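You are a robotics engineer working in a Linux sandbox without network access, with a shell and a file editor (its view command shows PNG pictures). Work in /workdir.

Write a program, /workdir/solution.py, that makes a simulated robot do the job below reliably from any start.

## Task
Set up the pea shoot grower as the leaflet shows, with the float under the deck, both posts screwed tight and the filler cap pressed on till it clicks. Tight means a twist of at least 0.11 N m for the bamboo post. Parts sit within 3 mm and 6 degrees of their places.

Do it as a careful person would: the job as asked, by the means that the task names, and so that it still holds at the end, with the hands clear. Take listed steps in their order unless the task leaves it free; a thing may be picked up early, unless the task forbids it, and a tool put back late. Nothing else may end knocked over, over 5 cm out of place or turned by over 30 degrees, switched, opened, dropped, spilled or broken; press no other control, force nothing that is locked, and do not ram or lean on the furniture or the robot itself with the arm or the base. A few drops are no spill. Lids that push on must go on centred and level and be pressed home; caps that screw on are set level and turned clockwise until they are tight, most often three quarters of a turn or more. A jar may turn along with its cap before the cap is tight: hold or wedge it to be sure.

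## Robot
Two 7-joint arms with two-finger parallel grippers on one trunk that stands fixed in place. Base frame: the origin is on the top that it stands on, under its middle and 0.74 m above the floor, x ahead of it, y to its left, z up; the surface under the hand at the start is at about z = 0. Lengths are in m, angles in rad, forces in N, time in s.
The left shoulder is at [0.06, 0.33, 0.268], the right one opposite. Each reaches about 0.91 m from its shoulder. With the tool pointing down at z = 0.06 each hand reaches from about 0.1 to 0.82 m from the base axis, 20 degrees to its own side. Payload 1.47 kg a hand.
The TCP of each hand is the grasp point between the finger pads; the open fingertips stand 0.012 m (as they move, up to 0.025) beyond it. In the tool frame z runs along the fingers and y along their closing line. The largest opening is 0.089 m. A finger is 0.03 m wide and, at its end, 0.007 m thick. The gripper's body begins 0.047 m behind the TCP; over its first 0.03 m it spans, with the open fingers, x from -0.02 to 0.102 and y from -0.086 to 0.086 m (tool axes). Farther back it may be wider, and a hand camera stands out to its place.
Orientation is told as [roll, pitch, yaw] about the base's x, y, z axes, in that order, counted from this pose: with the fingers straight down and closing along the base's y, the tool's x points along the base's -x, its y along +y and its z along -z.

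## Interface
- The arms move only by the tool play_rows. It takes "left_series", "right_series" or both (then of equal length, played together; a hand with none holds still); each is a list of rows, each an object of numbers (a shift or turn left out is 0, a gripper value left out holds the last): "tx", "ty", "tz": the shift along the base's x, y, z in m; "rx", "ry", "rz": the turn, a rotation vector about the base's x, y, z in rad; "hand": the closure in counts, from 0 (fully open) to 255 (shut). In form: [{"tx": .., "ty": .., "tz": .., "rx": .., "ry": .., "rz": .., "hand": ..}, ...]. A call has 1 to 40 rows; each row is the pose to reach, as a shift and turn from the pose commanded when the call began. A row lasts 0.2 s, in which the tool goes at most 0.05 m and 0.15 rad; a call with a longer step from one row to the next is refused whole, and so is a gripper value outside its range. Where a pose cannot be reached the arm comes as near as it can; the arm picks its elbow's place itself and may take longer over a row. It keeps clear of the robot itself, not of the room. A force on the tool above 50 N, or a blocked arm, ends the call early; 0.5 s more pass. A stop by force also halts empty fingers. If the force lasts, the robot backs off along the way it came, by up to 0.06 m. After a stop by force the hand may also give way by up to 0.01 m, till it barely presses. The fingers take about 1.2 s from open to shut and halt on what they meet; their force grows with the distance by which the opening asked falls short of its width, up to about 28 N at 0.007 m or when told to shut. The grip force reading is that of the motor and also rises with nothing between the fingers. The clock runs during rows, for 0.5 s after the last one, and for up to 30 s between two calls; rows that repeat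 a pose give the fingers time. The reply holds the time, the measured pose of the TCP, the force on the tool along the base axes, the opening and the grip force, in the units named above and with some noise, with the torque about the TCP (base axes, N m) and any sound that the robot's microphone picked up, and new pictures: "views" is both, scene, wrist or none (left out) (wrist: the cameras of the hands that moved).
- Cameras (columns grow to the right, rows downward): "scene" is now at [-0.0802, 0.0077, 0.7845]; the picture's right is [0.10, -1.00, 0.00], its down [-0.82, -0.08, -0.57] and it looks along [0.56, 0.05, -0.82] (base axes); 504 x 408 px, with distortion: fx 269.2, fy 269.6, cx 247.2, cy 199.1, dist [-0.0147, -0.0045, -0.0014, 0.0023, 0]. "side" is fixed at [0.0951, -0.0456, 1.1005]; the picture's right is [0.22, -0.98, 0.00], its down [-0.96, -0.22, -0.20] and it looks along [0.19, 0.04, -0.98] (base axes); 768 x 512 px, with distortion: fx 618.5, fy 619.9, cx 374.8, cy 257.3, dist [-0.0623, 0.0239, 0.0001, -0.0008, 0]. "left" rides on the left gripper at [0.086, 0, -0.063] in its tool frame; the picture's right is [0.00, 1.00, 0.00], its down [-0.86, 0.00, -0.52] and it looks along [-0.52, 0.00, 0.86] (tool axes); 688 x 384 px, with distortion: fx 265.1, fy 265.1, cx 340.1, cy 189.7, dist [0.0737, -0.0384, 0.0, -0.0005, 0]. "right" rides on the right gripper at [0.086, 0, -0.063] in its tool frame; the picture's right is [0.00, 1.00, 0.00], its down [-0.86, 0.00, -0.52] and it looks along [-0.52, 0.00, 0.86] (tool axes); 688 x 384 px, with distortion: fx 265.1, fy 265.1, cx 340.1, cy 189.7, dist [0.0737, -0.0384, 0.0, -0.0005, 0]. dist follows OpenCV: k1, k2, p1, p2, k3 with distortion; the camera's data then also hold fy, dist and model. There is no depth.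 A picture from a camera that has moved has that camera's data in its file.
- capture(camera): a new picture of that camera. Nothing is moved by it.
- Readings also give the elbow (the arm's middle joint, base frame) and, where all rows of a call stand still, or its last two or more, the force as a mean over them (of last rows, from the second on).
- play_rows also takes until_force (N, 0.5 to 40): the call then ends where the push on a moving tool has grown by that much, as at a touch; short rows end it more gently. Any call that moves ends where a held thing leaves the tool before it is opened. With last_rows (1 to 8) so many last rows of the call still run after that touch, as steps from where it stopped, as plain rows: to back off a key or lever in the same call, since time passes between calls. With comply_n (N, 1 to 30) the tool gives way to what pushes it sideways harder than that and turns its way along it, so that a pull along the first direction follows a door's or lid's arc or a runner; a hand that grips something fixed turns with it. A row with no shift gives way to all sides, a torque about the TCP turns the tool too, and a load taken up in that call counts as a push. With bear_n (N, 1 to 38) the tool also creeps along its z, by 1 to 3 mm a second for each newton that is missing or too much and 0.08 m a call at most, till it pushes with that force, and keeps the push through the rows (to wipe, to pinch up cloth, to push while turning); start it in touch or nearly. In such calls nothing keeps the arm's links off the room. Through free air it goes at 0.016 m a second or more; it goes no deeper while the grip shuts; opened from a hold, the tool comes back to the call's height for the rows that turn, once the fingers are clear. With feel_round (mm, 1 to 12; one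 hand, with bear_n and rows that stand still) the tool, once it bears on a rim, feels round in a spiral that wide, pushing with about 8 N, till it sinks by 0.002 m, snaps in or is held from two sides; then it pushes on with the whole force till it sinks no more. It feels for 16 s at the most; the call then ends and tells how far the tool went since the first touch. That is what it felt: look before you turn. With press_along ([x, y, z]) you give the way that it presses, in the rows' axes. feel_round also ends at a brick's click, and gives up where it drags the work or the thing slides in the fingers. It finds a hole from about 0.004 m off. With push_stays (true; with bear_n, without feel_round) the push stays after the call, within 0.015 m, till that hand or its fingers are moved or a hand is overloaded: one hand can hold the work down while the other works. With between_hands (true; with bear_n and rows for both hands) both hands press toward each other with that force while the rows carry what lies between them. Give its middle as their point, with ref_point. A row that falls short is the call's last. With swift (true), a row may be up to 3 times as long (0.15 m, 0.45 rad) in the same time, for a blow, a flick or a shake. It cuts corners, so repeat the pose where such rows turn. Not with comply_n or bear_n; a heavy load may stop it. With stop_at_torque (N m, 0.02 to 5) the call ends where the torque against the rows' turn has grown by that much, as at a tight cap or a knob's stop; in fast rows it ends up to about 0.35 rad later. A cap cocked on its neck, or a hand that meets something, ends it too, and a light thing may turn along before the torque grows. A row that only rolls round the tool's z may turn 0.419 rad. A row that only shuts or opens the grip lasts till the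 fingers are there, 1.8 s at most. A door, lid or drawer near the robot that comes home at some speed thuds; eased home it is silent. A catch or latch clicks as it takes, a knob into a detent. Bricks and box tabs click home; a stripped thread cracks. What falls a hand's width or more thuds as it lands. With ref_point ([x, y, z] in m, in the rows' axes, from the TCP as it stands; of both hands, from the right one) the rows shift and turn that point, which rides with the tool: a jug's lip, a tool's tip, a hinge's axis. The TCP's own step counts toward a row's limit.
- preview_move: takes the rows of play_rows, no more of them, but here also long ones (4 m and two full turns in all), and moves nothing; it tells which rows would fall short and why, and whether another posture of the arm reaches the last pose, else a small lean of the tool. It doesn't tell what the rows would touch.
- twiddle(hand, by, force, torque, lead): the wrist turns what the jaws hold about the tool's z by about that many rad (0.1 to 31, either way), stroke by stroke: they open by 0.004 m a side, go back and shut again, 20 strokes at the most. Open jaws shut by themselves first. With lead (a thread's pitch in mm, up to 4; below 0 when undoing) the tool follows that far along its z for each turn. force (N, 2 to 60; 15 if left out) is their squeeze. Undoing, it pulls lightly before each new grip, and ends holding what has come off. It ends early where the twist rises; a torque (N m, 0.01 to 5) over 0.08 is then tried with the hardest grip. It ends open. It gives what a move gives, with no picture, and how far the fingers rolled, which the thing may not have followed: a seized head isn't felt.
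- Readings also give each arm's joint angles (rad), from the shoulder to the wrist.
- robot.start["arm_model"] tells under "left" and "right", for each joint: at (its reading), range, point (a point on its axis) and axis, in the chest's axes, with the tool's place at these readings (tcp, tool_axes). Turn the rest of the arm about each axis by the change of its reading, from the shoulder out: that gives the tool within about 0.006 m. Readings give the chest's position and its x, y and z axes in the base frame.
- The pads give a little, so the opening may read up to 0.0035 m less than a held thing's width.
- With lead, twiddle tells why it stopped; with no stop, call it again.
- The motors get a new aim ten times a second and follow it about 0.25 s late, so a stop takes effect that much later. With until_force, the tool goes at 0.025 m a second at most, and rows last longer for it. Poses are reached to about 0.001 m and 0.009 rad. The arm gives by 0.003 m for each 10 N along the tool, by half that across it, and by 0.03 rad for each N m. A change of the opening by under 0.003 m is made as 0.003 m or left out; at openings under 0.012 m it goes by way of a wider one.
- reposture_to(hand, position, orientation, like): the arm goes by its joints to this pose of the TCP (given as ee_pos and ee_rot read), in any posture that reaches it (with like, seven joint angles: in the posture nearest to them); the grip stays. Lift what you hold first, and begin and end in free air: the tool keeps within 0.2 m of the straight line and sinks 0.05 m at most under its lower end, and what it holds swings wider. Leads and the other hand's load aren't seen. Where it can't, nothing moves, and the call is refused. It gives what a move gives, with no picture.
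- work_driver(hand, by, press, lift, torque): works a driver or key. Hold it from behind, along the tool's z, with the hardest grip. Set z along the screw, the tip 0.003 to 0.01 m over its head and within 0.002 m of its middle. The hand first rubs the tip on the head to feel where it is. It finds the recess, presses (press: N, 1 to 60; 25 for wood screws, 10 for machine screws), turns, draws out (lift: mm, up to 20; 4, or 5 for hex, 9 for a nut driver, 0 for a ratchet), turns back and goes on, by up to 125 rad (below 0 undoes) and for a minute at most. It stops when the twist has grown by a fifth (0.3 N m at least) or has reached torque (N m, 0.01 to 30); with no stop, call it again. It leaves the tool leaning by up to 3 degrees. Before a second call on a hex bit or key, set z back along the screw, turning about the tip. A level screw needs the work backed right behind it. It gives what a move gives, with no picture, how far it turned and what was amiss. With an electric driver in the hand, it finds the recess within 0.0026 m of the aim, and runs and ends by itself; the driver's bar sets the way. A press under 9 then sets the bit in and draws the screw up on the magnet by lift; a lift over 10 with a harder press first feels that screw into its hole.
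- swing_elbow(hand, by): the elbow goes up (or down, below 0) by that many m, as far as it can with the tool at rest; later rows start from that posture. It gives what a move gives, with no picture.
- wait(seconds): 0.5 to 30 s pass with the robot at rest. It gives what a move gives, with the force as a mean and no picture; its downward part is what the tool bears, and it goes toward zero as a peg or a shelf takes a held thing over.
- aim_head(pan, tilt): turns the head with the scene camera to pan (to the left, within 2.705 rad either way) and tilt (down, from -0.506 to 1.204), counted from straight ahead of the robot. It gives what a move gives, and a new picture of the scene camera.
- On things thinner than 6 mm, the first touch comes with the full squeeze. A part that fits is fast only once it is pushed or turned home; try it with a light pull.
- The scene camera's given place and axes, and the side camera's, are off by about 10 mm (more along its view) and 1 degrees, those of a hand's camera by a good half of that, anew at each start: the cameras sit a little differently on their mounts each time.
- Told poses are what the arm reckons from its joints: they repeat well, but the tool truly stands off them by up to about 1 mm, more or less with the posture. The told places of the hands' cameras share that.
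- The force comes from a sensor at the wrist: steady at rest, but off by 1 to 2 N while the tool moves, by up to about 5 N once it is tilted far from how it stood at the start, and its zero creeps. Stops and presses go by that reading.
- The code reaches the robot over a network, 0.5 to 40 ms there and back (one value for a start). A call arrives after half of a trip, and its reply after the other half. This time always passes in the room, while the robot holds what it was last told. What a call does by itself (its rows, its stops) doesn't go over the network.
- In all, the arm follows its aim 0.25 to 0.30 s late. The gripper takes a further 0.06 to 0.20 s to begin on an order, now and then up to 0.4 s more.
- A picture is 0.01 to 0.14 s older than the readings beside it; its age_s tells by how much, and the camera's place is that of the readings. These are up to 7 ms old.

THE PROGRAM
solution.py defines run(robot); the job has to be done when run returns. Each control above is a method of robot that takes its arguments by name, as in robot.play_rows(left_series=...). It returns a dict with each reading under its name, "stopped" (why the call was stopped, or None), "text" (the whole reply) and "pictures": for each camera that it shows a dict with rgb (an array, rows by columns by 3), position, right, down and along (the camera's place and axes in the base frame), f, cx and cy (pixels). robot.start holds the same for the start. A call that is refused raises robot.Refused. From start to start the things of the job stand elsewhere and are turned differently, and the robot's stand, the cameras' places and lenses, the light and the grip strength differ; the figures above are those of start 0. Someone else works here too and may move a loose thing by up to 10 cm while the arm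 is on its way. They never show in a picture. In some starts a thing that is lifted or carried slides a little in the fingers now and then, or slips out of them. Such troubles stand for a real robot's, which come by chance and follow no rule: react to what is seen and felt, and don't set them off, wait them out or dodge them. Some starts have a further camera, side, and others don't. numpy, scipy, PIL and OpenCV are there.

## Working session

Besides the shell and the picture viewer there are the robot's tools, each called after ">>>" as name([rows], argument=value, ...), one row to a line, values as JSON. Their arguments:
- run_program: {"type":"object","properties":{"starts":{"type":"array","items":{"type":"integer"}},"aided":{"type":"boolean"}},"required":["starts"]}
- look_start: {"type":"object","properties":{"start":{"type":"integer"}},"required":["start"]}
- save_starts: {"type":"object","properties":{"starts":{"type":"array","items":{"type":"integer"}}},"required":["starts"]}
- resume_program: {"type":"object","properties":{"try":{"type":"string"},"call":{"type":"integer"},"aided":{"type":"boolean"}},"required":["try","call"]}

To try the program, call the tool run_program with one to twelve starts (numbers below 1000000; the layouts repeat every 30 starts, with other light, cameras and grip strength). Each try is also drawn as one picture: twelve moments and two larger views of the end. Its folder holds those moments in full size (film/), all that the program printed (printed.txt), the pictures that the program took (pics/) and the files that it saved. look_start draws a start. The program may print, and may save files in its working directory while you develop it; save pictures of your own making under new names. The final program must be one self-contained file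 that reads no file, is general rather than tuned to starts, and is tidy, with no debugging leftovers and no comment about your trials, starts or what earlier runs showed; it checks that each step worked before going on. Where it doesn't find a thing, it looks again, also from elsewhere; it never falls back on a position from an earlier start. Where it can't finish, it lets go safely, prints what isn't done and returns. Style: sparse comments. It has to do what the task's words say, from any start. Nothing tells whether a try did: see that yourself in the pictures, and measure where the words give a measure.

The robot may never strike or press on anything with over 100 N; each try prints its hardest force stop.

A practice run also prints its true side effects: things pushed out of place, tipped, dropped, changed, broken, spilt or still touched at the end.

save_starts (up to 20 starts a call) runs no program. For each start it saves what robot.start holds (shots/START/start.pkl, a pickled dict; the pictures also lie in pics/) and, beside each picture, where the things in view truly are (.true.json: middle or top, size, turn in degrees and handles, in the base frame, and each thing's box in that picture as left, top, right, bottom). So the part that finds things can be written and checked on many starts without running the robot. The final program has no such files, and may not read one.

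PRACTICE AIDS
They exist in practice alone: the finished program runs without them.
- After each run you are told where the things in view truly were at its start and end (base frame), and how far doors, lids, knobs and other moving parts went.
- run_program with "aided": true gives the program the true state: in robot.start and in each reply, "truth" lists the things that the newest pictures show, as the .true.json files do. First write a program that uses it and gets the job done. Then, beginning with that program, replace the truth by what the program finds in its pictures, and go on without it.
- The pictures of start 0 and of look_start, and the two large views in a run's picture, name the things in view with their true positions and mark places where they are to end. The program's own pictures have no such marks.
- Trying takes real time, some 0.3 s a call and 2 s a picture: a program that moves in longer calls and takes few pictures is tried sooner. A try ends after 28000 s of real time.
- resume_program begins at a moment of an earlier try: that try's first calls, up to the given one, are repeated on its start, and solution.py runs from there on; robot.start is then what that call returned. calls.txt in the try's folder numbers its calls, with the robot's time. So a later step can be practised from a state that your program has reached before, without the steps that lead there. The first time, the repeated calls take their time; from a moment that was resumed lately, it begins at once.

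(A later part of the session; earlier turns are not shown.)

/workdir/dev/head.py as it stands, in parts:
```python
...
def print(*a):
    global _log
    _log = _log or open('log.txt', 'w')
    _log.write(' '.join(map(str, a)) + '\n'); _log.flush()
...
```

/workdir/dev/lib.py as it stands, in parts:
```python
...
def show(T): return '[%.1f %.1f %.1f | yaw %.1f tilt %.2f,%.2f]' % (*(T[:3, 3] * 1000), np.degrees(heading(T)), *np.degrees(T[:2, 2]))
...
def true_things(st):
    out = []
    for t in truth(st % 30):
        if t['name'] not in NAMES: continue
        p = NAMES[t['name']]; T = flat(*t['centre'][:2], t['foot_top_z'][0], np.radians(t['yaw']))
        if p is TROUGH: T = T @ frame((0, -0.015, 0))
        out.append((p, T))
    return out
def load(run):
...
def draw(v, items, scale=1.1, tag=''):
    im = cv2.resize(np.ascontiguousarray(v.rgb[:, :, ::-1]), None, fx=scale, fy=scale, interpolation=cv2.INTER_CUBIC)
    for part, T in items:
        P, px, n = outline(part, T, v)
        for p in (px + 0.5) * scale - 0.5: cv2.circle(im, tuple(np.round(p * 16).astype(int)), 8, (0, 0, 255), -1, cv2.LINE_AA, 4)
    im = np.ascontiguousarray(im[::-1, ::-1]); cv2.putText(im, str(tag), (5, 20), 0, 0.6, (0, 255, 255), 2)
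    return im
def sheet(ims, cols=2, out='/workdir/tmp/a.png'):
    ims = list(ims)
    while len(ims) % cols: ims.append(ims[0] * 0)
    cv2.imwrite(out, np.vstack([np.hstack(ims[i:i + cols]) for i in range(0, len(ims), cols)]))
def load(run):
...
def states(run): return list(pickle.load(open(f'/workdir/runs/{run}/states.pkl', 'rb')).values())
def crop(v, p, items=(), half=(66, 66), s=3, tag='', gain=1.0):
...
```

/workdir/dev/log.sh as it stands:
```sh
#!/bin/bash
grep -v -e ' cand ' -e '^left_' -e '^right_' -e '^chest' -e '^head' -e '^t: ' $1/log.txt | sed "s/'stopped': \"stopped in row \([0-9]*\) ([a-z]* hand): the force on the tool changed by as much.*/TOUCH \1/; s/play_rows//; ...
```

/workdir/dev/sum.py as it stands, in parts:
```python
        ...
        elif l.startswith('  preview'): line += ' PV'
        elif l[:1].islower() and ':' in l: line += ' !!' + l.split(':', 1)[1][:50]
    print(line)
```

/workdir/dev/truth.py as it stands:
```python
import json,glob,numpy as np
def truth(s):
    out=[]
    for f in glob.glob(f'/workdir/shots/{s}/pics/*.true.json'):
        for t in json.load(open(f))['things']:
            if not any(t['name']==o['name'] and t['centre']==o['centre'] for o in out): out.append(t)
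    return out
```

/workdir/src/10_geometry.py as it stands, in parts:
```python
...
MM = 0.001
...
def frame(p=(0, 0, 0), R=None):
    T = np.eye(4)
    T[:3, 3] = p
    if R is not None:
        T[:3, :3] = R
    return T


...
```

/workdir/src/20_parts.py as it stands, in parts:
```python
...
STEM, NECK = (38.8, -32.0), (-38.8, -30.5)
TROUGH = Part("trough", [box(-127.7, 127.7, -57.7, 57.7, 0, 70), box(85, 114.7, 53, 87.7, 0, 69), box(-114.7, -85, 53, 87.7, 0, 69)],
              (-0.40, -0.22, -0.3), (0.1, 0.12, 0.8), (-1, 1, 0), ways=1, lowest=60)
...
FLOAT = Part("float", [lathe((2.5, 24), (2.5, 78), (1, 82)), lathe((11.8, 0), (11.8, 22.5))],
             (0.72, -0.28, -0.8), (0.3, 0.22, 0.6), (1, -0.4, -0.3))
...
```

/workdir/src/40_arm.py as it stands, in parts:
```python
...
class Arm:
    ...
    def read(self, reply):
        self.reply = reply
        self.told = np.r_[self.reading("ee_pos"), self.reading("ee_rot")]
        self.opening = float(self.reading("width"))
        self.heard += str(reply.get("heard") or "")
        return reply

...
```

```bash
cd /workdir; sed -i "s/elif l\[:1\].islower() and ':' in l:/elif l[:1].islower() and ':' in l and not l[1].isdigit():/" dev/sum.py; python3 dev/sum.py 016_start36 016_start35 016_start57 | cut -c1-520; dev/log.sh runs/016_start35 | sed -n '/== filler/,$p' | cut -c1-200 | head -12; dev/log.sh runs/016_start57 | sed -n '/== filler/,$p' | grep -v -e view -e track | cut -c1-200 | sed -n '9,20p'
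```

```text
##### 016_start36
 level -1.3 0.77 level -0.9 0.75
floa cl 0.85/0.60/0.2 ih [-0. 0.1 0.1] [-0.1 -0.5 -0.] 0.78 lo [0.0 -0.6 14.7] ih [0. -0. 0.1] [0. -0.1 0.] 0.81 lo [0.1 0.3 14.6] ih [-0. -0. 0.] [0. -0. 0.] 0.79 lo [-0.8 -0.5 14.7] ih [-0. -0. -0.] [-0. 0. 0.] 0.79 lo [0.2 -0.7 14.5] !! it does not go onto its seat lo [-0.3 0.5 -0.4] cl 0.90/0.60/0.3 ih [-0.2 0.1 -0.] [-0.2 -0.5 -0.] 0.73 lo [-0.2 0.3 15.6] ih [-0. -0.1 0.] [0. -0.1 0.] 0.78 lo [0.1 -0.2 15.6] ih [0. 0. 0.] [0. -0. 0.] 0.77 lo [0.4 0.0 14.4] ih [-0. 0. -0.] [-0. 0. 0.] 0.77 lo [0.6 -0.1 14.3] !!
##### 016_start35
 level 0.5 0.99 level 1.0 0.96
floa cl 0.85/0.55/0.6 ih [-0.1 -0. 0.1] [0.1 -0.6 -0.] 0.79 lo [0.3 -0.9 -0.3] CK [0.2 -0.8] 0.84/0.33
deck cl 0.92/0.81/0.4 ih [0.1 0.6 0.8] [-0.3 0.1 0.4] 0.78 lo [0.9 0.1 0.2] CK [0.3 0.4] 0.93/0.56
fill cl 0.87/0.45/0.3 !! the fingers met something cl 0.92/0.42/0.5 !! the fingers met something cl 0.81/0.46/0.4 !! the fingers met something cl 0.82/0.22/0.3 !! the fingers met something
##### 016_start57
 level 0.0 0.94 level -0.2 0.94
floa cl 0.99/0.64/0.1 ih [-0. -0. 0.2] [0. -0.7 0.] 0.84 lo [0.3 -0.4 -1.6] CK [0.7 -0.2] 0.84/0.47
deck cl 0.97/0.74/0.7 ih [0.3 0.3 0.2] [-0. -0.2 0.1] 0.86 lo [0.6 -0.5 0.7] CK [0.3 0.7] 0.94/0.55
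fill cl 0.97/0.34/0.9 ih [-0.2 0.2 0.4] [-0. 0.6 -0.] 1.00 lo [0.4 -0.2 -3.2] !! it did not click lo [-0.2 -0.2 -1.1] cl 0.97/0.32/0.9 ih [-0.2 0.2 -0.] [-0. 0. -0.] 0.98 lo [0.0 -0.8 -0.6] !! it did not click lo [0.3 0.5 -1.3] cl 0.98/0.33/0.8 ih [-0.3 0.1 0.1] [-0. 0.4 -0.] 1.00 lo [-0.6 -0.1 -2.7] !! it did not click lo [-0.3 -1.0 -0.8] cl 0.95/0.34/1.0 ih [-1.1 0.2 4.1] [-0. -0.1 0.] 0.94 lo [0.2 0.8 -1.2] !! it did not click lo [0.5 -0.1 -5.4]
== filler cap
STATE 50
  plan 0.14 left [254.0 248.3 30.5 | yaw 165.0 tilt 0.00,0.00] [300.2 19.6 103.6 | yaw 133.2 tilt 0.00,0.00]
#52 t136  {L: 21} -> [0.2526, 0.2482, 0.0643] [0.002, -0.002, 2.878] F [0.16, 0.19, -0.13] M [0.02, 0.05, 0.01] w 0.0488 0.1  
  view 29 left bias [ 1.1  0.2 -0.7 -0.5 -1.8 -0.5]
  close look [253.7 248.3 3.4 | yaw 0.0 tilt 0.00,0.00] share 0.87 colour 0.45 moved 0.3
#53 t137  {L: 1} -> [0.2528, 0.2479, 0.052] [0.002, -0.003, 2.876] F [0.4, 0.0, -0.3] M [0.03, 0.07, 0.0] w 0.0488 0.1  
#54 t139  {L: 6, 'until_force': 4} -> [0.2529, 0.2478, 0.0314] [0.002, -0.002, 2.876] F [0.4, 0.3, 0.7] M [-0.04, 0.1, 0.0] w 0.0488 0.1  {TOUCH 6
filler cap: the fingers met something
#55 t141  {L: 2} -> [0.2529, 0.2479, 0.0313] [0.002, -0.002, 2.876] F [0.54, 0.27, 0.03] M [0.04, 0.11, 0.0] w 0.0569 0.1  
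#56 t142  {L: 4} -> [0.2527, 0.2485, 0.0817] [0.002, 0.0, 2.876] F [0.5, 0.3, -0.3] M [-0.04, 0.08, 0.0] w 0.0569 0.2  
#58 t147  {L: 21} -> [0.3812, 0.0426, 0.1738] [0.0, 0.501, 0.757] F [0.8, -0.04, 0.33] M [0.02, 0.12, -0.03] w 0.0888 0.0  
#54 t126  {L: 19} -> [0.2982, 0.0633, 0.1281] [0.0, -0.15, 2.314] F [0.33, -0.2, 0.04] M [0.01, 0.06, 0.01] w 0.0307 22.7  
  in hand [-0.2  0.2  0.4] [-0.   0.6 -0. ] share 1.00
#55 t127  {L: 1} -> [0.2982, 0.0622, 0.128] [-0.005, -0.159, 2.316] F [0.3, -0.3, 0.1] M [0.04, 0.03, 0.0] w 0.0307 22.3  
#56 t130  {L: 13, 'until_force': 3.5} -> [0.2992, 0.0623, 0.1101] [0.004, -0.162, 2.314] F [0.3, -0.1, 0.1] M [0.04, 0.07, 0.01] w 0.0307 22.8  
  lowered to [0.4 -0.2 -3.2 | yaw -59.8 tilt 0.21,-0.04]
#57 t132  {L: 6, 'bear_n': 14} -> [0.2999, 0.0612, 0.1023] [0.002, -0.159, 2.314] F [-1.04, 0.65, 10.39] M [0.05, 0.06, 0.0] w 0.0307 23.1  
#58 t134  {L: 6, 'bear_n': 20} -> [0.3001, 0.061, 0.0986] [0.014, -0.155, 2.311] F [-1.79, 0.21, 16.51] M [-0.08, 0.21, -0.03] w 0.0307 23.5  
#59 t135  {L: 6, 'bear_n': 26} -> [0.3002, 0.0611, 0.0985] [0.017, -0.155, 2.309] F [-4.94, 1.74, 25.13] M [-0.1, 0.28, -0.07] w 0.0307 23.0  
#60 t136  {L: 1} -> [0.3, 0.0612, 0.0987] [0.012, -0.155, 2.313] F [0.0, -1.7, 10.8] M [-0.09, 0.14, 0.01] w 0.0307 22.5  
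filler cap: it did not click
#61 t140  {L: 17} -> [0.2361, 0.3155, 0.0531] [-0.007, -0.164, 3.14] F [0.2, -0.1, 0.5] M [0.03, 0.01, 0.0] w 0.0304 23.1  
#62 t141  {L: 1} -> [0.2373, 0.3151, 0.0529] [0.002, -0.161, 3.138] F [0.6, -0.2, 0.1] M [0.03, 0.1, -0.02] w 0.0304 23.1  
```

```bash
cd /workdir && for r in 016_start33 016_start34 016_start37 016_start38 016_start49 015_start32 015_start31; do echo $r; dev/log.sh runs/$r | grep -e bear_n | sed 's/.*bear_n.: //; s/} -> \[[^,]*,[^,]*,/ z/; s/\] \[[^]]*\] F/ F/; s/M \[[^]]*\]//; s/{.heard.: //' | tr '\n' '|' | cut -c1-700; echo; done; cat > tmp/c9.py <<'E'
exec(open('/workdir/dev/lib.py').read())
V = load('016_start36'); S = states('016_start36'); T = dict(S[0]['fitted'])[-1]; print(show(T), show(true_things(36)[0][1]))
F = T @ frame(np.array((*STEM, 8)) * MM)
W = load('016_start35'); T2 = dict(states('016_start35')[0]['fitted'])[-1]; F2 = T2 @ frame(np.array((*STEM, 8)) * MM)
sheet([crop(V[20], F[:3, 3], [(FLOAT, F)], s=3, gain=2, tag=36), crop(V[22], F[:3, 3], [(FLOAT, F)], s=3, gain=2), crop(W[20], F2[:3, 3], [(FLOAT, F2)], s=3, gain=2, tag=35), crop(W[22], F2[:3, 3], [(FLOAT, F2)], s=3, gain=2)], 4, '/workdir/tmp/b.png')
a = np.hstack([draw(V[20], [(TROUGH, T)], 1584 / 2 / 688), draw(V[22], [(TROUGH, T)], 1584 / 2 / 688)])
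cv2.imwrite('/workdir/tmp/a.png', np.vstack([a, cv2.imread('/workdir/tmp/b.png')]))
E
python3 tmp/c9.py; grep -e track -e level runs/016_start36/log.txt | head -6
```

```text
016_start33
14 z 0.105 F [-1.98, 3.56, 12.22]  w 0.0309 27.9  |20 z 0.1045 F [-3.13, 5.14, 18.82]  w 0.0309 27.9  |26 z 0.0985 F [-2.71, 4.26, 21.08]  w 0.0309 27.5  |14 z 0.1054 F [-1.66, 3.42, 11.59]  w 0.0309 28.4  |20 z 0.1051 F [-3.11, 5.96, 19.25]  w 0.0309 27.8  |26 z 0.0991 F [-2.81, 4.71, 21.15]  w 0.0309 27.7  |14 z 0.1055 F [-1.52, 3.34, 10.56]  w 0.0309 27.7  |20 z 0.105 F [-2.92, 6.49, 19.07]  w 0.0309 28.5  |26 z 0.0995 F [-2.7, 4.81, 21.09]  w 0.0303 28.3  |14 z 0.1059 F [-1.52, 2.5, 11.17]  w 0.0303 28.2  |20 z 0.1058 F [-3.0, 4.36, 19.08]  w 0.0303 27.9  |26 z 0.1045 F [-4.03, 6.6, 24.87]  w 0.0303 28.3  'snap'}|

016_start34
14 z 0.1023 F [-3.76, 2.21, 11.7]  w 0.0304 27.9  'snap'}|

016_start37
14 z 0.0989 F [-2.61, 5.7, 10.97]  w 0.0307 28.0  |20 z 0.0987 F [-4.39, 10.19, 19.48]  w 0.0307 27.7  |26 z 0.0975 F [-5.56, 13.14, 24.47]  w 0.0307 27.7  'snap'}|

016_start38
14 z 0.1071 F [-3.7, 2.48, 12.24]  w 0.0308 27.5  |20 z 0.1068 F [-5.17, 2.76, 18.83]  w 0.0308 28.0  |26 z 0.1008 F [-4.9, 3.43, 21.58]  w 0.0308 27.8  'snap'}|

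016_start49
14 z 0.1061 F [-1.3, 3.64, 10.99]  w 0.0308 27.7  'snap'}|

015_start32
14 z 0.1016 F [-2.39, 2.02, 7.9]  w 0.0308 28.0  |20 z 0.1008 F [-7.05, 5.11, 18.74]  w 0.0308 27.8  |26 z 0.0979 F [-8.28, 6.43, 24.07]  w 0.0308 28.0  'snap'}|

015_start31
14 z 0.1037 F [-2.95, 4.27, 10.91]  w 0.0304 27.7  'snap'}|

[320.2 0.9 0.3 | yaw -20.8 tilt 0.00,0.00] [315.6 4.0 0.0 | yaw -21.0 tilt 0.00,0.00]
  level [319.5 1.2 -1.3 | yaw -20.6 tilt 0.00,0.00] share 0.77
  level [320.2 0.3 -0.9 | yaw -20.7 tilt 0.00,0.00] share 0.75
  track trough [320.2 0.9 0.3 | yaw -20.8 tilt 0.00,0.00] share 0.69 moved 0.7
  track trough [320.1 0.7 1.2 | yaw -21.0 tilt 0.00,0.00] share 0.55 moved 0.2
  track trough [320.4 0.4 1.6 | yaw -21.2 tilt 0.00,0.00] share 0.75 moved 0.4
  track trough [320.5 0.3 1.4 | yaw -21.2 tilt 0.00,0.00] share 0.76 moved 0.2
```

View /workdir/tmp/a.png

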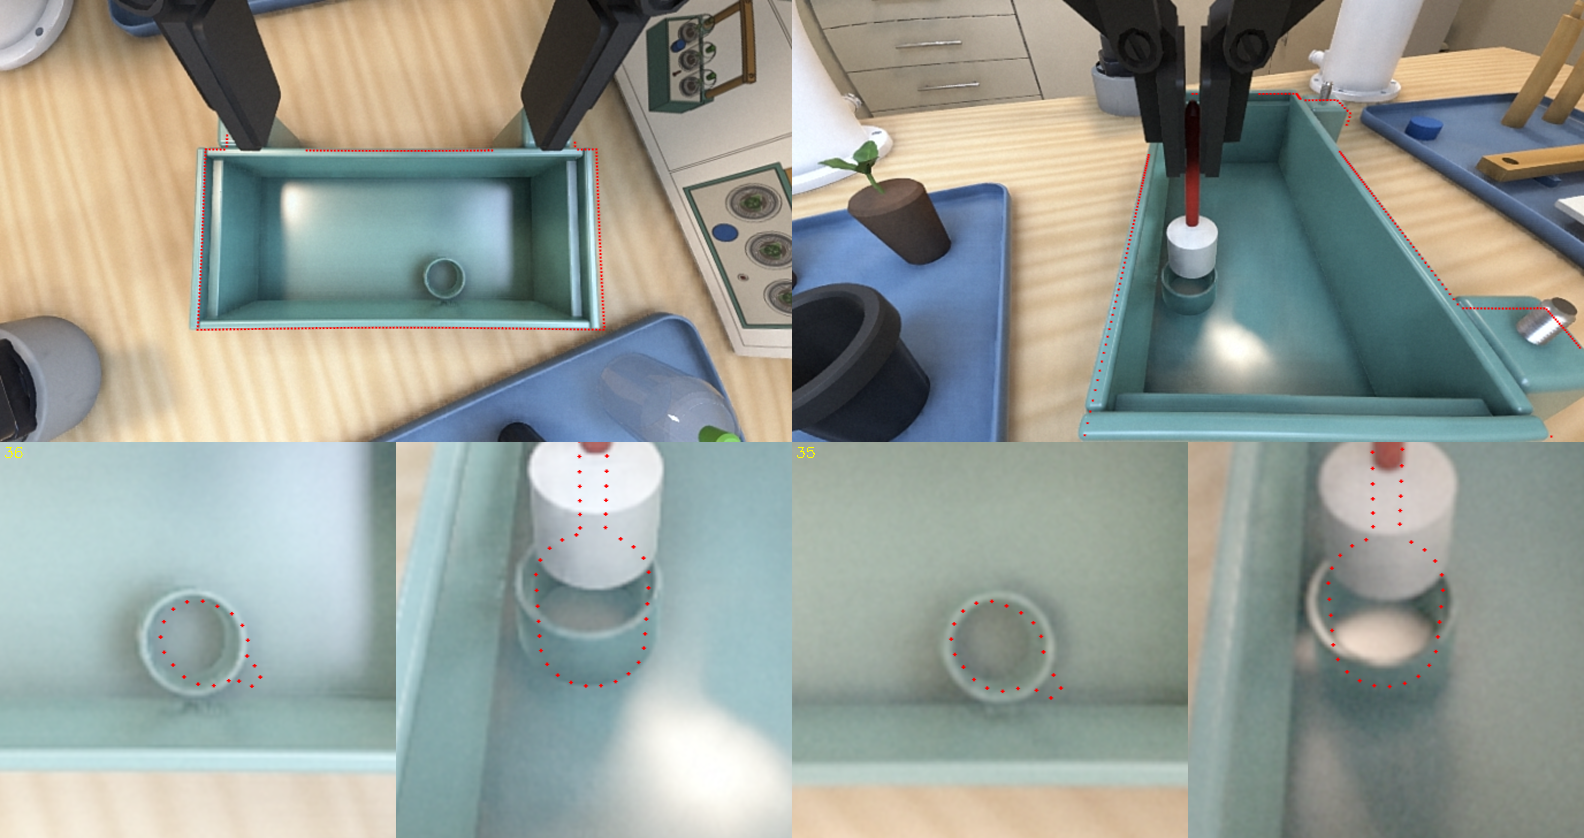

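```bash
cd /workdir; ls; wc -l src/*.py dev/*.py; cat src/10_geometry.py src/20_parts.py
```

```text
dev
pics
runs
shots
solution.py
src
start0
tmp
   94 src/10_geometry.py
   79 src/20_parts.py
  161 src/30_vision.py
   80 src/32_search.py
   60 src/35_mount.py
  147 src/40_arm.py
   87 src/50_plan.py
  363 src/60_job.py
   35 dev/ba1.py
   44 dev/ba2.py
   43 dev/base.py
   21 dev/build.py
   26 dev/cam.py
   18 dev/col.py
   16 dev/fing.py
   23 dev/fing2.py
   44 dev/head.py
   28 dev/kin.py
   56 dev/lib.py
   54 dev/meas.py
   13 dev/mont.py
   21 dev/rect.py
   16 dev/sum.py
    7 dev/truth.py
 1536 total
"""Assembles the pea shoot grower in the order of its leaflet."""
from copy import copy
from itertools import combinations, product

import cv2
import numpy as np
from scipy.optimize import least_squares
from scipy.spatial import ConvexHull
from scipy.spatial.transform import Rotation, Slerp

MM = 0.001
UP = np.array([0.0, 0.0, 1.0])
DOWN = np.diag([-1.0, 1.0, -1.0])


def frame(p=(0, 0, 0), R=None):
    T = np.eye(4)
    T[:3, 3] = p
    if R is not None:
        T[:3, :3] = R
    return T


def spin(vector):
    return Rotation.from_rotvec(vector).as_matrix()


def flat(x, y, z=0.0, yaw=0.0):
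    return frame((x, y, z), spin(UP * yaw))


def moved(T, x=0.0, y=0.0, z=0.0):
    return frame((x, y, z)) @ T


def apply(T, points):
    return np.asarray(points, float) @ T[:3, :3].T + T[:3, 3]


def inverse(T):
    return frame(-T[:3, :3].T @ T[:3, 3], T[:3, :3].T)


def wrap(angle):
    return (angle + np.pi) % (2 * np.pi) - np.pi


def unit(v):
    return v / (np.linalg.norm(v, axis=-1, keepdims=True) + 1e-12)


def heading(T):
    return np.arctan2(T[1, 0] - T[0, 1], T[0, 0] + T[1, 1])


def tilt(T):
    return np.arccos(np.clip(T[2, 2], -1, 1))


def gap(A, B):
    return np.linalg.norm(A[:2, 3] - B[:2, 3])


def swing(a, b):
    """The least rotation that takes direction a to direction b."""
    axis = np.cross(a, b)
    return spin(unit(axis) * np.arctan2(np.linalg.norm(axis), np.dot(a, b)))


def tool_axes(yaw, lean=0.0):
    """Fingers down and the camera facing yaw; lean tips the wrist toward the camera's side."""
    return spin(UP * yaw) @ spin([0, -lean, 0]) @ DOWN


def fingertip(opening):
    return np.interp(opening / MM, [0, 14, 30, 47, 68, 89], [24, 24.7, 24.3, 22.6, 18.5, 12]) * MM


def tips(tool, opening):
    """The height of the fingertips' lowest corner."""
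    return apply(tool, [[x, 0, fingertip(opening)] for x in (-0.015, 0.015)])[:, 2].min()


def box(x0, x1, y0, y1, z0, z1):
    return np.array([(x, y, z) for x in (x0, x1) for y in (y0, y1) for z in (z0, z1)]) * MM


def ring(r, z, x=0.0, y=0.0, n=48):
    a = np.arange(n) * 2 * np.pi / n
    return np.c_[x + r * np.cos(a), y + r * np.sin(a), np.full(n, z)] * MM


def lathe(*profile, x=0.0, y=0.0):
    return np.vstack([ring(r, z, x, y) for r, z in profile])


class Part:
    """A part's shape as convex solids and upright holes (mm), and its looks.

    colour: log R/G, log G/B and log brightness of the first solid against the table's wood.
    hue: the direction in log RGB in which the part exceeds what is around it.
    ways: in how many turns about its axis it is the same.
    faint: the solids that show no clear outline; glass: further ones that hide nothing."""

    def __init__(self, name, solids, colour, spread, hue, ways=24, holes=(), faint=(), glass=(), lowest=-1):
        self.name, self.solids, self.holes, self.faint, self.lowest, self.ways = name, solids, holes, faint, lowest, ways
        self.colour, self.spread, self.hue = np.array(colour), np.array(spread), np.array(hue, float)
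        self.bulk = solids + list(glass)
        self.corners = np.vstack(self.bulk)
        self.height = self.corners[:, 2].max()
        self.round = ways > 2
        self.cloud = thinned(np.vstack([edge_points(s) for s in self.bulk]))
        self.inner, self.outer = probe_points(self)


def edge_points(solid):
    hull = ConvexHull(solid)
    points = []
    for i, (face, others) in enumerate(zip(hull.simplices, hull.neighbors)):
        for k in np.flatnonzero((others > i) & (hull.equations[others, :3] @ hull.equations[i, :3] < 0.9999)):
            a, b = solid[np.delete(face, k)]
            points.append(np.linspace(a, b, 2 + int(np.linalg.norm(a - b) / 0.004)))
    return np.vstack(points)


def thinned(points, cell=0.004):
    return points[np.unique(np.round(points / cell), axis=0, return_index=True)[1]]


def probe_points(part):
    """Points that should show the part's colour, and points beside it that should not."""
    inner, outer = [], []
    for solid in part.solids if part.lowest > 0 else part.solids[:1]:
        middle, half = (solid.max(0) + solid.min(0)) / 2, np.ptp(solid, axis=0) / 2
        points = edge_points(solid)
        points = points[points[:, 2] >= (part.lowest * MM if part.round else solid[:, 2].max())] - middle
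        points = points[np.random.default_rng(0).integers(len(points), size=20 if inner else 50)]
        inner.append(middle + points * np.maximum(0.2, 1 - np.array([3, 3, 2 * part.round]) * MM / half))
        outer.append(middle + points * (1 + np.array([6, 6, 0]) * MM / half))
    for x, y, r, _, top in part.holes:
        inner.append(ring(r + 4, top, x, y, int(r / 3) + 1))
        outer.append(ring(max(r - 6, 0), top, x, y, int(r / 3) + 1))
    return np.vstack(inner), np.vstack(outer)


POT_SEATS = [(x, 14.0) for x in (-77.5, 0.0, 77.5)]
STUDS = [(x, 72.8) for x in (-100.0, 100.0)]
STEM, NECK = (38.8, -32.0), (-38.8, -30.5)

TROUGH = Part("trough", [box(-127.7, 127.7, -57.7, 57.7, 0, 70), box(85, 114.7, 53, 87.7, 0, 69), box(-114.7, -85, 53, 87.7, 0, 69)],
              (-0.40, -0.22, -0.3), (0.1, 0.12, 0.8), (-1, 1, 0), ways=1, lowest=60)
TROUGH.cloud = np.vstack([TROUGH.cloud, edge_points(box(-122, 122, -52, 52, 60, 70))] + [ring(4, 85, x, y, 6) for x, y in STUDS])
DECK = Part("deck", [box(-120.8, 120.8, -50.8, 50.8, 0, 4), lathe((11, 4), (11, 22), x=NECK[0], y=NECK[1])],
            (-0.14, -0.26, 0.3), (0.1, 0.12, 0.45), (1, 0.5, 0), ways=1, faint=(1,),
            holes=[(x, y, 23.3, 0, 4) for x, y in POT_SEATS] + [(*STEM, 5.5, 0, 4), (*NECK, 8.6, 22, 22)])
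RAIL = Part("rail", [box(-115.8, 115.8, -11.8, 11.8, 0, 12)], (0.08, 0.2, -0.1), (0.1, 0.15, 0.6), (1, 0, -0.5), ways=2,
            holes=[(x, 0, 5.4, 12, 12) for x, _ in STUDS])
FLOAT = Part("float", [lathe((2.5, 24), (2.5, 78), (1, 82)), lathe((11.8, 0), (11.8, 22.5))],
             (0.72, -0.28, -0.8), (0.3, 0.22, 0.6), (1, -0.4, -0.3))
CAP = Part("filler cap", [lathe((15.4, 0), (15.4, 15))], (-0.62, -0.78, -0.4), (0.15, 0.14, 0.6), (-1, 0, 1))
POST = Part("post", [lathe((10.9, 0), (10.9, 114)), lathe((4.5, 114), (4.5, 128), (2.5, 132))],
            (0.1, 0.2, -0.4), (0.1, 0.15, 0.6), (1, 0, -1))
POT = Part("pot", [lathe((16.4, 0), (21.3, 45)), lathe((26.9, 45), (26.9, 55), (26, 56))],
           (-0.16, -0.32, -2.0), (0.16, 0.2, 0.7), (-0.3, -0.3, -0.4))
SEEDLING = Part("seedling", [lathe((12, 0), (18, 46), (16, 50)), lathe((3, 50), (14, 68), (8, 75))],
                (0.07, -0.1, -1.0), (0.12, 0.16, 0.5), (1, -1, 0), faint=(1,))
DOME = Part("dome", [lathe((7, 65), (8.8, 76.5), (7.3, 78))], (-0.57, 0.48, -0.2), (0.14, 0.25, 0.5), (0, 1, -1),
            glass=[lathe((30.5, 0), (30.5, 45), (21.5, 64))])

SEATED = {DECK: Part("deck", DECK.solids, DECK.colour, DECK.spread, DECK.hue, ways=1, faint=(0, 1), holes=DECK.holes),
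          POT: Part("pot", POT.solids[1:], POT.colour, POT.spread, POT.hue),
          SEEDLING: Part("seedling", [lathe((17.5, 46), (16, 50)), lathe((2, 50), (12, 68), (6, 75))],
                         SEEDLING.colour, SEEDLING.spread, (1, -0.2, -0.2), faint=(1,))}
```

```bash
cd /workdir; cat src/30_vision.py src/32_search.py src/35_mount.py
```

```text
CAMERA = frame((0.086, 0, -0.063), [[0, -0.8557, -0.5175], [1, 0, 0], [0, -0.5175, 0.8557]])


class View:
    """A picture with its camera. mount corrects the told place (shift and turn, camera axes)."""

    def __init__(self, picture, mount=np.zeros(6), opening=None):
        self.rgb = np.asarray(picture["rgb"])
        self.image = cv2.GaussianBlur(self.rgb.astype(np.float32), (0, 0), 0.6)
        u, _, vt = np.linalg.svd(np.array([picture[k] for k in ("right", "down", "along")], float).T)
        self.told = frame(picture["position"], u @ vt)
        self.tool = self.told @ inverse(CAMERA)
        self.f = np.array([picture["f"], picture.get("fy", picture["f"])], float)
        self.c = np.array([picture["cx"], picture["cy"]], float)
        self.dist = np.array(picture.get("dist", np.zeros(5)), float)
        self.remount(mount)
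        self.clear = np.zeros(self.rgb.shape[:2], np.uint8)
        self.clear[2:-2, 2:-2] = 1
        if opening is not None:
            self.hide(finger_solids(opening), self.tool, 3)

    def remount(self, mount):
        self.pose = self.told @ frame(mount[:3], spin(mount[3:]))
        self.eye = self.pose[:3, 3]

    def normalised(self, points):
        q = (points - self.eye) @ self.pose[:3, :3]
        return q[..., :2] / np.maximum(q[..., 2:], 0.005)

    def project(self, points):
        q = self.normalised(np.asarray(points, float))
        x, y = q[..., 0], q[..., 1]
        k1, k2, p1, p2, k3 = self.dist
        r = np.minimum(x * x + y * y, 2.4)
        g = 1 + r * (k1 + r * (k2 + r * k3))
        bent = np.stack([x * g + 2 * p1 * x * y + p2 * (r + 2 * x * x), y * g + p1 * (r + 2 * y * y) + 2 * p2 * x * y], -1)
        return np.clip(bent * self.f + self.c, -1e4, 1e4)

    def bearings(self, pixels):
        K = np.array([[self.f[0], 0, self.c[0]], [0, self.f[1], self.c[1]], [0, 0, 1]])
        q = cv2.undistortPointsIter(np.asarray(pixels, float).reshape(-1, 1, 2), K, self.dist, None, None, (3, 30, 1e-9))
        return unit(np.c_[q.reshape(-1, 2), np.ones(len(q))])

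    def hide(self, solids, T, margin=3):
        for solid in solids:
            hull = cv2.convexHull(np.round(self.project(apply(T, solid))).astype(np.int32))
            cv2.fillConvexPoly(self.clear, hull, 0)
            cv2.polylines(self.clear, [hull], True, 0, 2 * margin)
        return self

    def without(self, things):
        view = copy(self)
        view.clear = self.clear.copy()
        for thing in things:
            view.hide(thing.look.solids, thing.pose)
        return view

    def sees(self, pixels):
        h, w = self.clear.shape
        u, v = np.round(pixels[..., 0]).astype(int), np.round(pixels[..., 1]).astype(int)
        return self.clear[np.clip(v, 0, h - 1), np.clip(u, 0, w - 1)] > 0

    def sample(self, pixels, image=None):
        image = self.image if image is None else image
        q = pixels.reshape(-1, 2).astype(np.float32)
        q = np.r_[q, np.zeros((-len(q) % 1024, 2), np.float32)].reshape(-1, 1024, 2)
        values = cv2.remap(image, q, None, cv2.INTER_LINEAR, borderMode=cv2.BORDER_REPLICATE)
        return values.reshape((-1,) + image.shape[2:])[:pixels.size // 2].reshape(pixels.shape[:-1] + image.shape[2:])


def finger_solids(opening):
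    w, tip = opening / MM / 2, fingertip(opening) / MM
    one = [box(-16, 16, w, w + 7, tip - 18, tip - 1), box(-16, 16, w, w + 12, tip - 42, tip - 17),
           np.r_[box(-16, 16, w, w + 17, tip - 42, tip - 40), box(-16, 16, w - 4, w + 40, -44, -42)]]
    return one + [s * [1, -1, 1] for s in one]


def outline(part, T, view, spacing=3.0):
    """Points of the part's visible outline (its own frame), their pixels and outward picture normals."""
    plane = [view.normalised(apply(T, s)) * view.f for s in part.solids]
    corners = [cv2.convexHull(p.astype(np.float32), returnPoints=False)[:, 0] for p in plane]
    points, tangents = [], []
    for i, (solid, p, k) in enumerate(zip(part.solids, plane, corners)):
        k = np.r_[k, k[0]]
        run = np.r_[0, np.cumsum(np.linalg.norm(np.diff(p[k], axis=0), axis=1))]
        s = np.linspace(0, run[-1], int(np.clip(run[-1] / spacing, 12, 400)), endpoint=False)
        j = np.searchsorted(run, s, "right") - 1
        a, b = solid[k[j]], solid[k[j + 1]]
        P = a + (b - a) * ((s - run[j]) / (run[j + 1] - run[j]))[:, None]
        q = view.normalised(apply(T, P)) * view.f
        keep = np.full(len(P), i not in part.faint)
        for other, (po, ko) in enumerate(zip(plane, corners)):
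            if other != i:
                sides = unit(np.roll(po[ko], -1, 0) - po[ko]) @ [[0, -1], [1, 0]]
                keep &= (q @ sides.T - (sides * po[ko]).sum(1)).max(1) > 1.0
        points.append(P[keep])
        tangents.append(unit(b - a)[keep])
    eye = apply(inverse(T), view.eye)
    for x, y, r, bottom, top in part.holes:
        P = ring(r, top, x, y, int(np.clip(3 * r, 20, 60)))
        inward = unit(np.c_[[x * MM, y * MM] - P[:, :2], np.zeros(len(P))])
        P[((eye - P) * inward).sum(1) > 0, 2] = bottom * MM
        points.append(P)
        tangents.append(np.cross(inward, UP) * np.sign(eye[2] - top * MM))
    P, tangents = np.vstack(points), np.vstack(tangents)
    pixels = view.project(apply(T, P))
    along = unit(view.project(apply(T, P + 1e-4 * tangents)) - pixels)
    keep = view.sees(pixels) & (P[:, 2] >= part.lowest * MM)
    return P[keep], pixels[keep], along[keep] @ [[0, -1], [1, 0]]


def edge_matches(part, T, view, reach):
    """For each outline point, the nearby edge whose inner side has more of the part's hue, and its weight."""
    P, pixels, normals = outline(part, T, view)
    if not len(P):
        return P, pixels, normals, np.zeros(0)
    steps = np.arange(-reach - 1.5, reach + 1.6, 0.5)
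    line = pixels[:, None] + steps[None, :, None] * normals[:, None]
    across = (normals @ [[0, 1], [-1, 0]])[:, None]
    colour = sum(view.sample(line + k * across) for k in (-1, 0, 1)) / 3
    slope = np.linalg.norm(colour[:, 3:-1] - colour[:, 1:-3], axis=2)
    before, here, after = slope[:, :-2], slope[:, 1:-1], slope[:, 2:]
    tint = np.log((colour[:, :-6] + 6) / (colour[:, 6:] + 6)) @ part.hue
    strength = here * (here >= before) * (here > after) * np.clip(tint / 0.3, 0, 1)
    best = np.arange(len(P)), np.argmax(strength * np.exp(-0.7 * (steps[3:-3] / reach) ** 2), 1)
    between = (before - after)[best] / np.minimum((before - 2 * here + after)[best], -1e-6)
    offset = steps[3 + best[1]] + 0.25 * np.clip(between, -1, 1)
    return P, pixels + offset[:, None] * normals, normals, np.clip((strength[best] - 1) / 5, 0, 1)


def nudged(T, step, pivot):
    R = spin(step[3:])
    return frame(pivot - R @ pivot + step[:3], R) @ T


def fit(part, T, views, slack, reaches=(6, 4, 2.5, 2, 2), pivot=None, axes=np.eye(3)):
    """Moves the part onto the pictures' edges. slack: likely shift (m) and turn (rad) along axes.

    Returns the pose and the share of the outline that then lies on an edge."""
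    slack = np.array(slack, float)
    basis = np.kron(np.eye(2), axes)[:, slack > 0] * slack[slack > 0]
    pivot = T[:3, 3] if pivot is None else pivot
    x = np.zeros(basis.shape[1])
    for reach in reaches:
        found = [(v,) + edge_matches(part, nudged(T, basis @ x, pivot), v, reach) for v in views]
        weight = np.concatenate([m[4] for m in found])
        if weight.sum() < 6:
            return T, 0.0

        def misfit(x):
            pose = nudged(T, basis @ x, pivot)
            return np.concatenate([((v.project(apply(pose, P)) - at) * n).sum(1) for v, P, at, n, _ in found])

        for _ in range(4):
            e = misfit(x)
            J = np.array([(misfit(x + 1e-3 * d) - e) / 1e-3 for d in np.eye(len(x))]).T
            w = weight / (1 + (e / (0.3 * reach)) ** 2) ** 2
            x -= np.linalg.solve(J.T * w @ J + 3 * np.eye(len(x)), J.T * w @ e + 3 * x)
    return nudged(T, basis @ x, pivot), float(np.mean(np.minimum(2 * weight, 1) * (np.abs(misfit(x)) < 1.2)))


def tones(rgb):
    r, g, b = np.moveaxis(np.log(rgb + 4), -1, 0)
    return np.stack([r - g, g - b, (r + g + b) / 3], -1)


def wood_tone(views):
    """The table's colour, against which the parts' colours are given."""
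    table = np.mgrid[0.05:0.6:0.01, -0.65:0.65:0.01, 0:1].reshape(3, -1).T
    seen = np.vstack([tones(v.sample(p[v.sees(p)])) for v in views for p in [v.project(table)]])
    warmth = seen[:, 0] + seen[:, 1]
    return np.median(seen[warmth >= np.percentile(warmth, 65)], 0)


def likeness(part, view):
    return (1 + (((tones(view.image) - view.wood - part.colour) / part.spread) ** 2).sum(-1) / 6).astype(np.float32) ** -3


def colour_score(part, T, views):
    means = []
    for points in (part.inner, part.outer):
        pixels = [v.project(apply(T, points)) for v in views]
        values = np.concatenate([v.sample(p, likeness(part, v))[v.sees(p)] for v, p in zip(views, pixels)])
        means.append(values.sum() / (len(values) + 5))
    return means[0] - 0.7 * means[1]


def colour_peaks(part, views, rests, area, count, cell=0.0025):
    """The poses, from rests shifted over area (x0, x1, y0, y1), at which the colours suit the part best."""
    pad = int(np.abs(part.corners).max() * 1.15 / cell) + 4
    xs, ys = (np.arange(area[i] - pad * cell, area[i + 1] + pad * cell, cell) for i in (0, 2))
    nx, ny = len(xs) - 2 * pad, len(ys) - 2 * pad
    maps, layers = [likeness(part, v) for v in views], {}

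    def layer(z):
        if z not in layers:
            plane = np.stack(np.broadcast_arrays(xs[:, None], ys, z * MM), -1)
            pixels = [v.project(plane) for v in views]
            layers[z] = sum(np.float32([v.sample(p, m), np.ones(p.shape[:2])] * v.sees(p)) for v, p, m in zip(views, pixels, maps))
        return layers[z]

    def mean(points):
        total = np.zeros((2, nx, ny), np.float32)
        for (i, j), z in zip(np.round(points[:, :2] / cell).astype(int) + pad, np.round(points[:, 2] / 0.006) * 6):
            total += layer(z)[:, i:i + nx, j:j + ny]
        return total[0] / (total[1] + 0.15 * len(points))

    scores = np.array([mean(apply(T, part.inner)) - 0.7 * mean(apply(T, part.outer)) for T in rests])
    best, peaks = scores.max(0), []
    for _ in range(count):
        i, j = np.unravel_index(np.argmax(best), best.shape)
        if best[i, j] < 0.08:
            break
        peaks.append(moved(rests[np.argmax(scores[:, i, j])], xs[i + pad], ys[j + pad]))
        best[max(i - 7, 0):i + 8, max(j - 7, 0):j + 8] = 0
    return peaks


def standing(part, z):
    return [flat(0, 0, z, yaw) for yaw in ([0] if part.round else np.arange(0, 2 * np.pi / part.ways, 0.07))]


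def search(part, views, rests, area, count=1):
    """Finds up to count parts of a kind in the views, the surest first."""
    found = []
    for T in colour_peaks(part, views, rests, area, count + 3):
        guesses = [T, T @ flat(0, 0, 0, np.pi)] if part.ways == 1 else [T]
        for T in guesses:
            turn = 0.0 if part.round and tilt(T) < 0.3 else 0.06
            T, share = fit(part, T, views, [0.008, 0.008, 0.002 * (len(views) > 1), 0, 0, turn], (9, 6, 4, 2.5, 2))
            colour = colour_score(part, T, views)
            print('    cand', part.name, show(T), 'share %.2f colour %.2f' % (share, colour))  #D
            if share > 0.45 and colour > 0.15:
                found.append((share + colour, T))
    poses = []
    for _, T in sorted(found, key=lambda f: -f[0]):
        if all(gap(T, other) > 0.022 for other in poses):
            poses.append(T)
    return poses[:count]


def shared_features(views):
    """For each pair of views, the bearings of the marks that both show."""
    sift = cv2.SIFT_create(contrastThreshold=0.012, enable_precise_upscale=True)
    marks = [sift.detectAndCompute(cv2.cvtColor(v.rgb, cv2.COLOR_RGB2GRAY), None) for v in views]
    pairs = []
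    for (u, (ku, du)), (v, (kv, dv)) in combinations(zip(views, marks), 2):
        if min(len(ku), len(kv)) < 2:
            continue
        alike = [a for a, b in cv2.BFMatcher().knnMatch(du, dv, k=2) if a.distance < 0.72 * b.distance]
        pixels = np.array([ku[m.queryIdx].pt + kv[m.trainIdx].pt for m in alike]).reshape(-1, 4)
        pixels = pixels[np.linalg.norm(pixels[:, :2] - pixels[:, 2:], axis=1) > 6]
        if len(pixels) > 3:
            pairs.append((u, v, u.bearings(pixels[:, :2]), v.bearings(pixels[:, 2:])))
    return pairs


def solve_mount(views):
    """The camera's mount at which rays to the same marks meet, its doubt (m), and the marks."""
    pairs = shared_features(views)
    if not pairs:
        return np.zeros(6), np.inf, np.zeros((0, 3))

    def rays(mount):
        for view in views:
            view.remount(mount)
        return [np.vstack(c) for c in zip(*[(a @ u.pose[:3, :3].T, b @ v.pose[:3, :3].T, 0 * a + u.eye, 0 * a + v.eye)
                                            for u, v, a, b in pairs])]

    def misses(mount):
        a, b, p, q = rays(mount)
        na, nb = np.cross(q - p, a), np.cross(q - p, b)
        return views[0].f[0] * (na * b).sum(1) / np.sqrt((na ** 2 + nb ** 2).sum(1) + 1e-12)

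    mount = np.zeros(6)
    for scale in (3, 1, 0.4):
        result = least_squares(lambda m: np.r_[misses(m), 40 * m], mount, loss="cauchy", f_scale=scale, x_scale=0.01)
        mount = result.x
    doubt = 0.4 * np.sqrt(np.trace(np.linalg.pinv(result.jac.T @ result.jac)[:3, :3]))
    a, b, p, q = rays(mount)
    normal = np.cross(a, b)
    depth = (np.cross(q - p, b) * normal).sum(1) / ((normal ** 2).sum(1) + 1e-12)
    good = (np.abs(misses(mount)) < 0.7) & (np.linalg.norm(normal, axis=1) > 0.15) & (depth > 0.05)
    return mount, doubt, (p + a * depth[:, None])[good]


def leaning_board(marks):
    """Points that fill the sloping plane on which most marks lie: the leaflet."""
    marks = marks[(marks[:, 0] > 0.45) & (marks[:, 2] > 0.02)]
    if len(marks) < 20:
        return np.zeros((0, 3))
    trios = marks[np.random.default_rng(0).integers(len(marks), size=(300, 3))]
    normals = unit(np.cross(trios[:, 1] - trios[:, 0], trios[:, 2] - trios[:, 0]))
    on = np.abs(marks @ normals.T - (normals * trios[:, 0]).sum(1)) < 0.004
    marks = marks[on[:, np.argmax(on.sum(0) * (np.abs(normals[:, 0]) > 0.5))]]
    slope = np.linalg.lstsq(np.c_[marks[:, 1:], np.ones(len(marks))], marks[:, 0], rcond=None)[0]
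    low, high = np.percentile(marks[:, 1], [0.5, 99.5])
    y, z = np.mgrid[low - 0.05:high + 0.05:0.008, 0:0.32:0.008].reshape(2, -1)
    return np.c_[slope[0] * y + slope[1] * z + slope[2], y, z]
```

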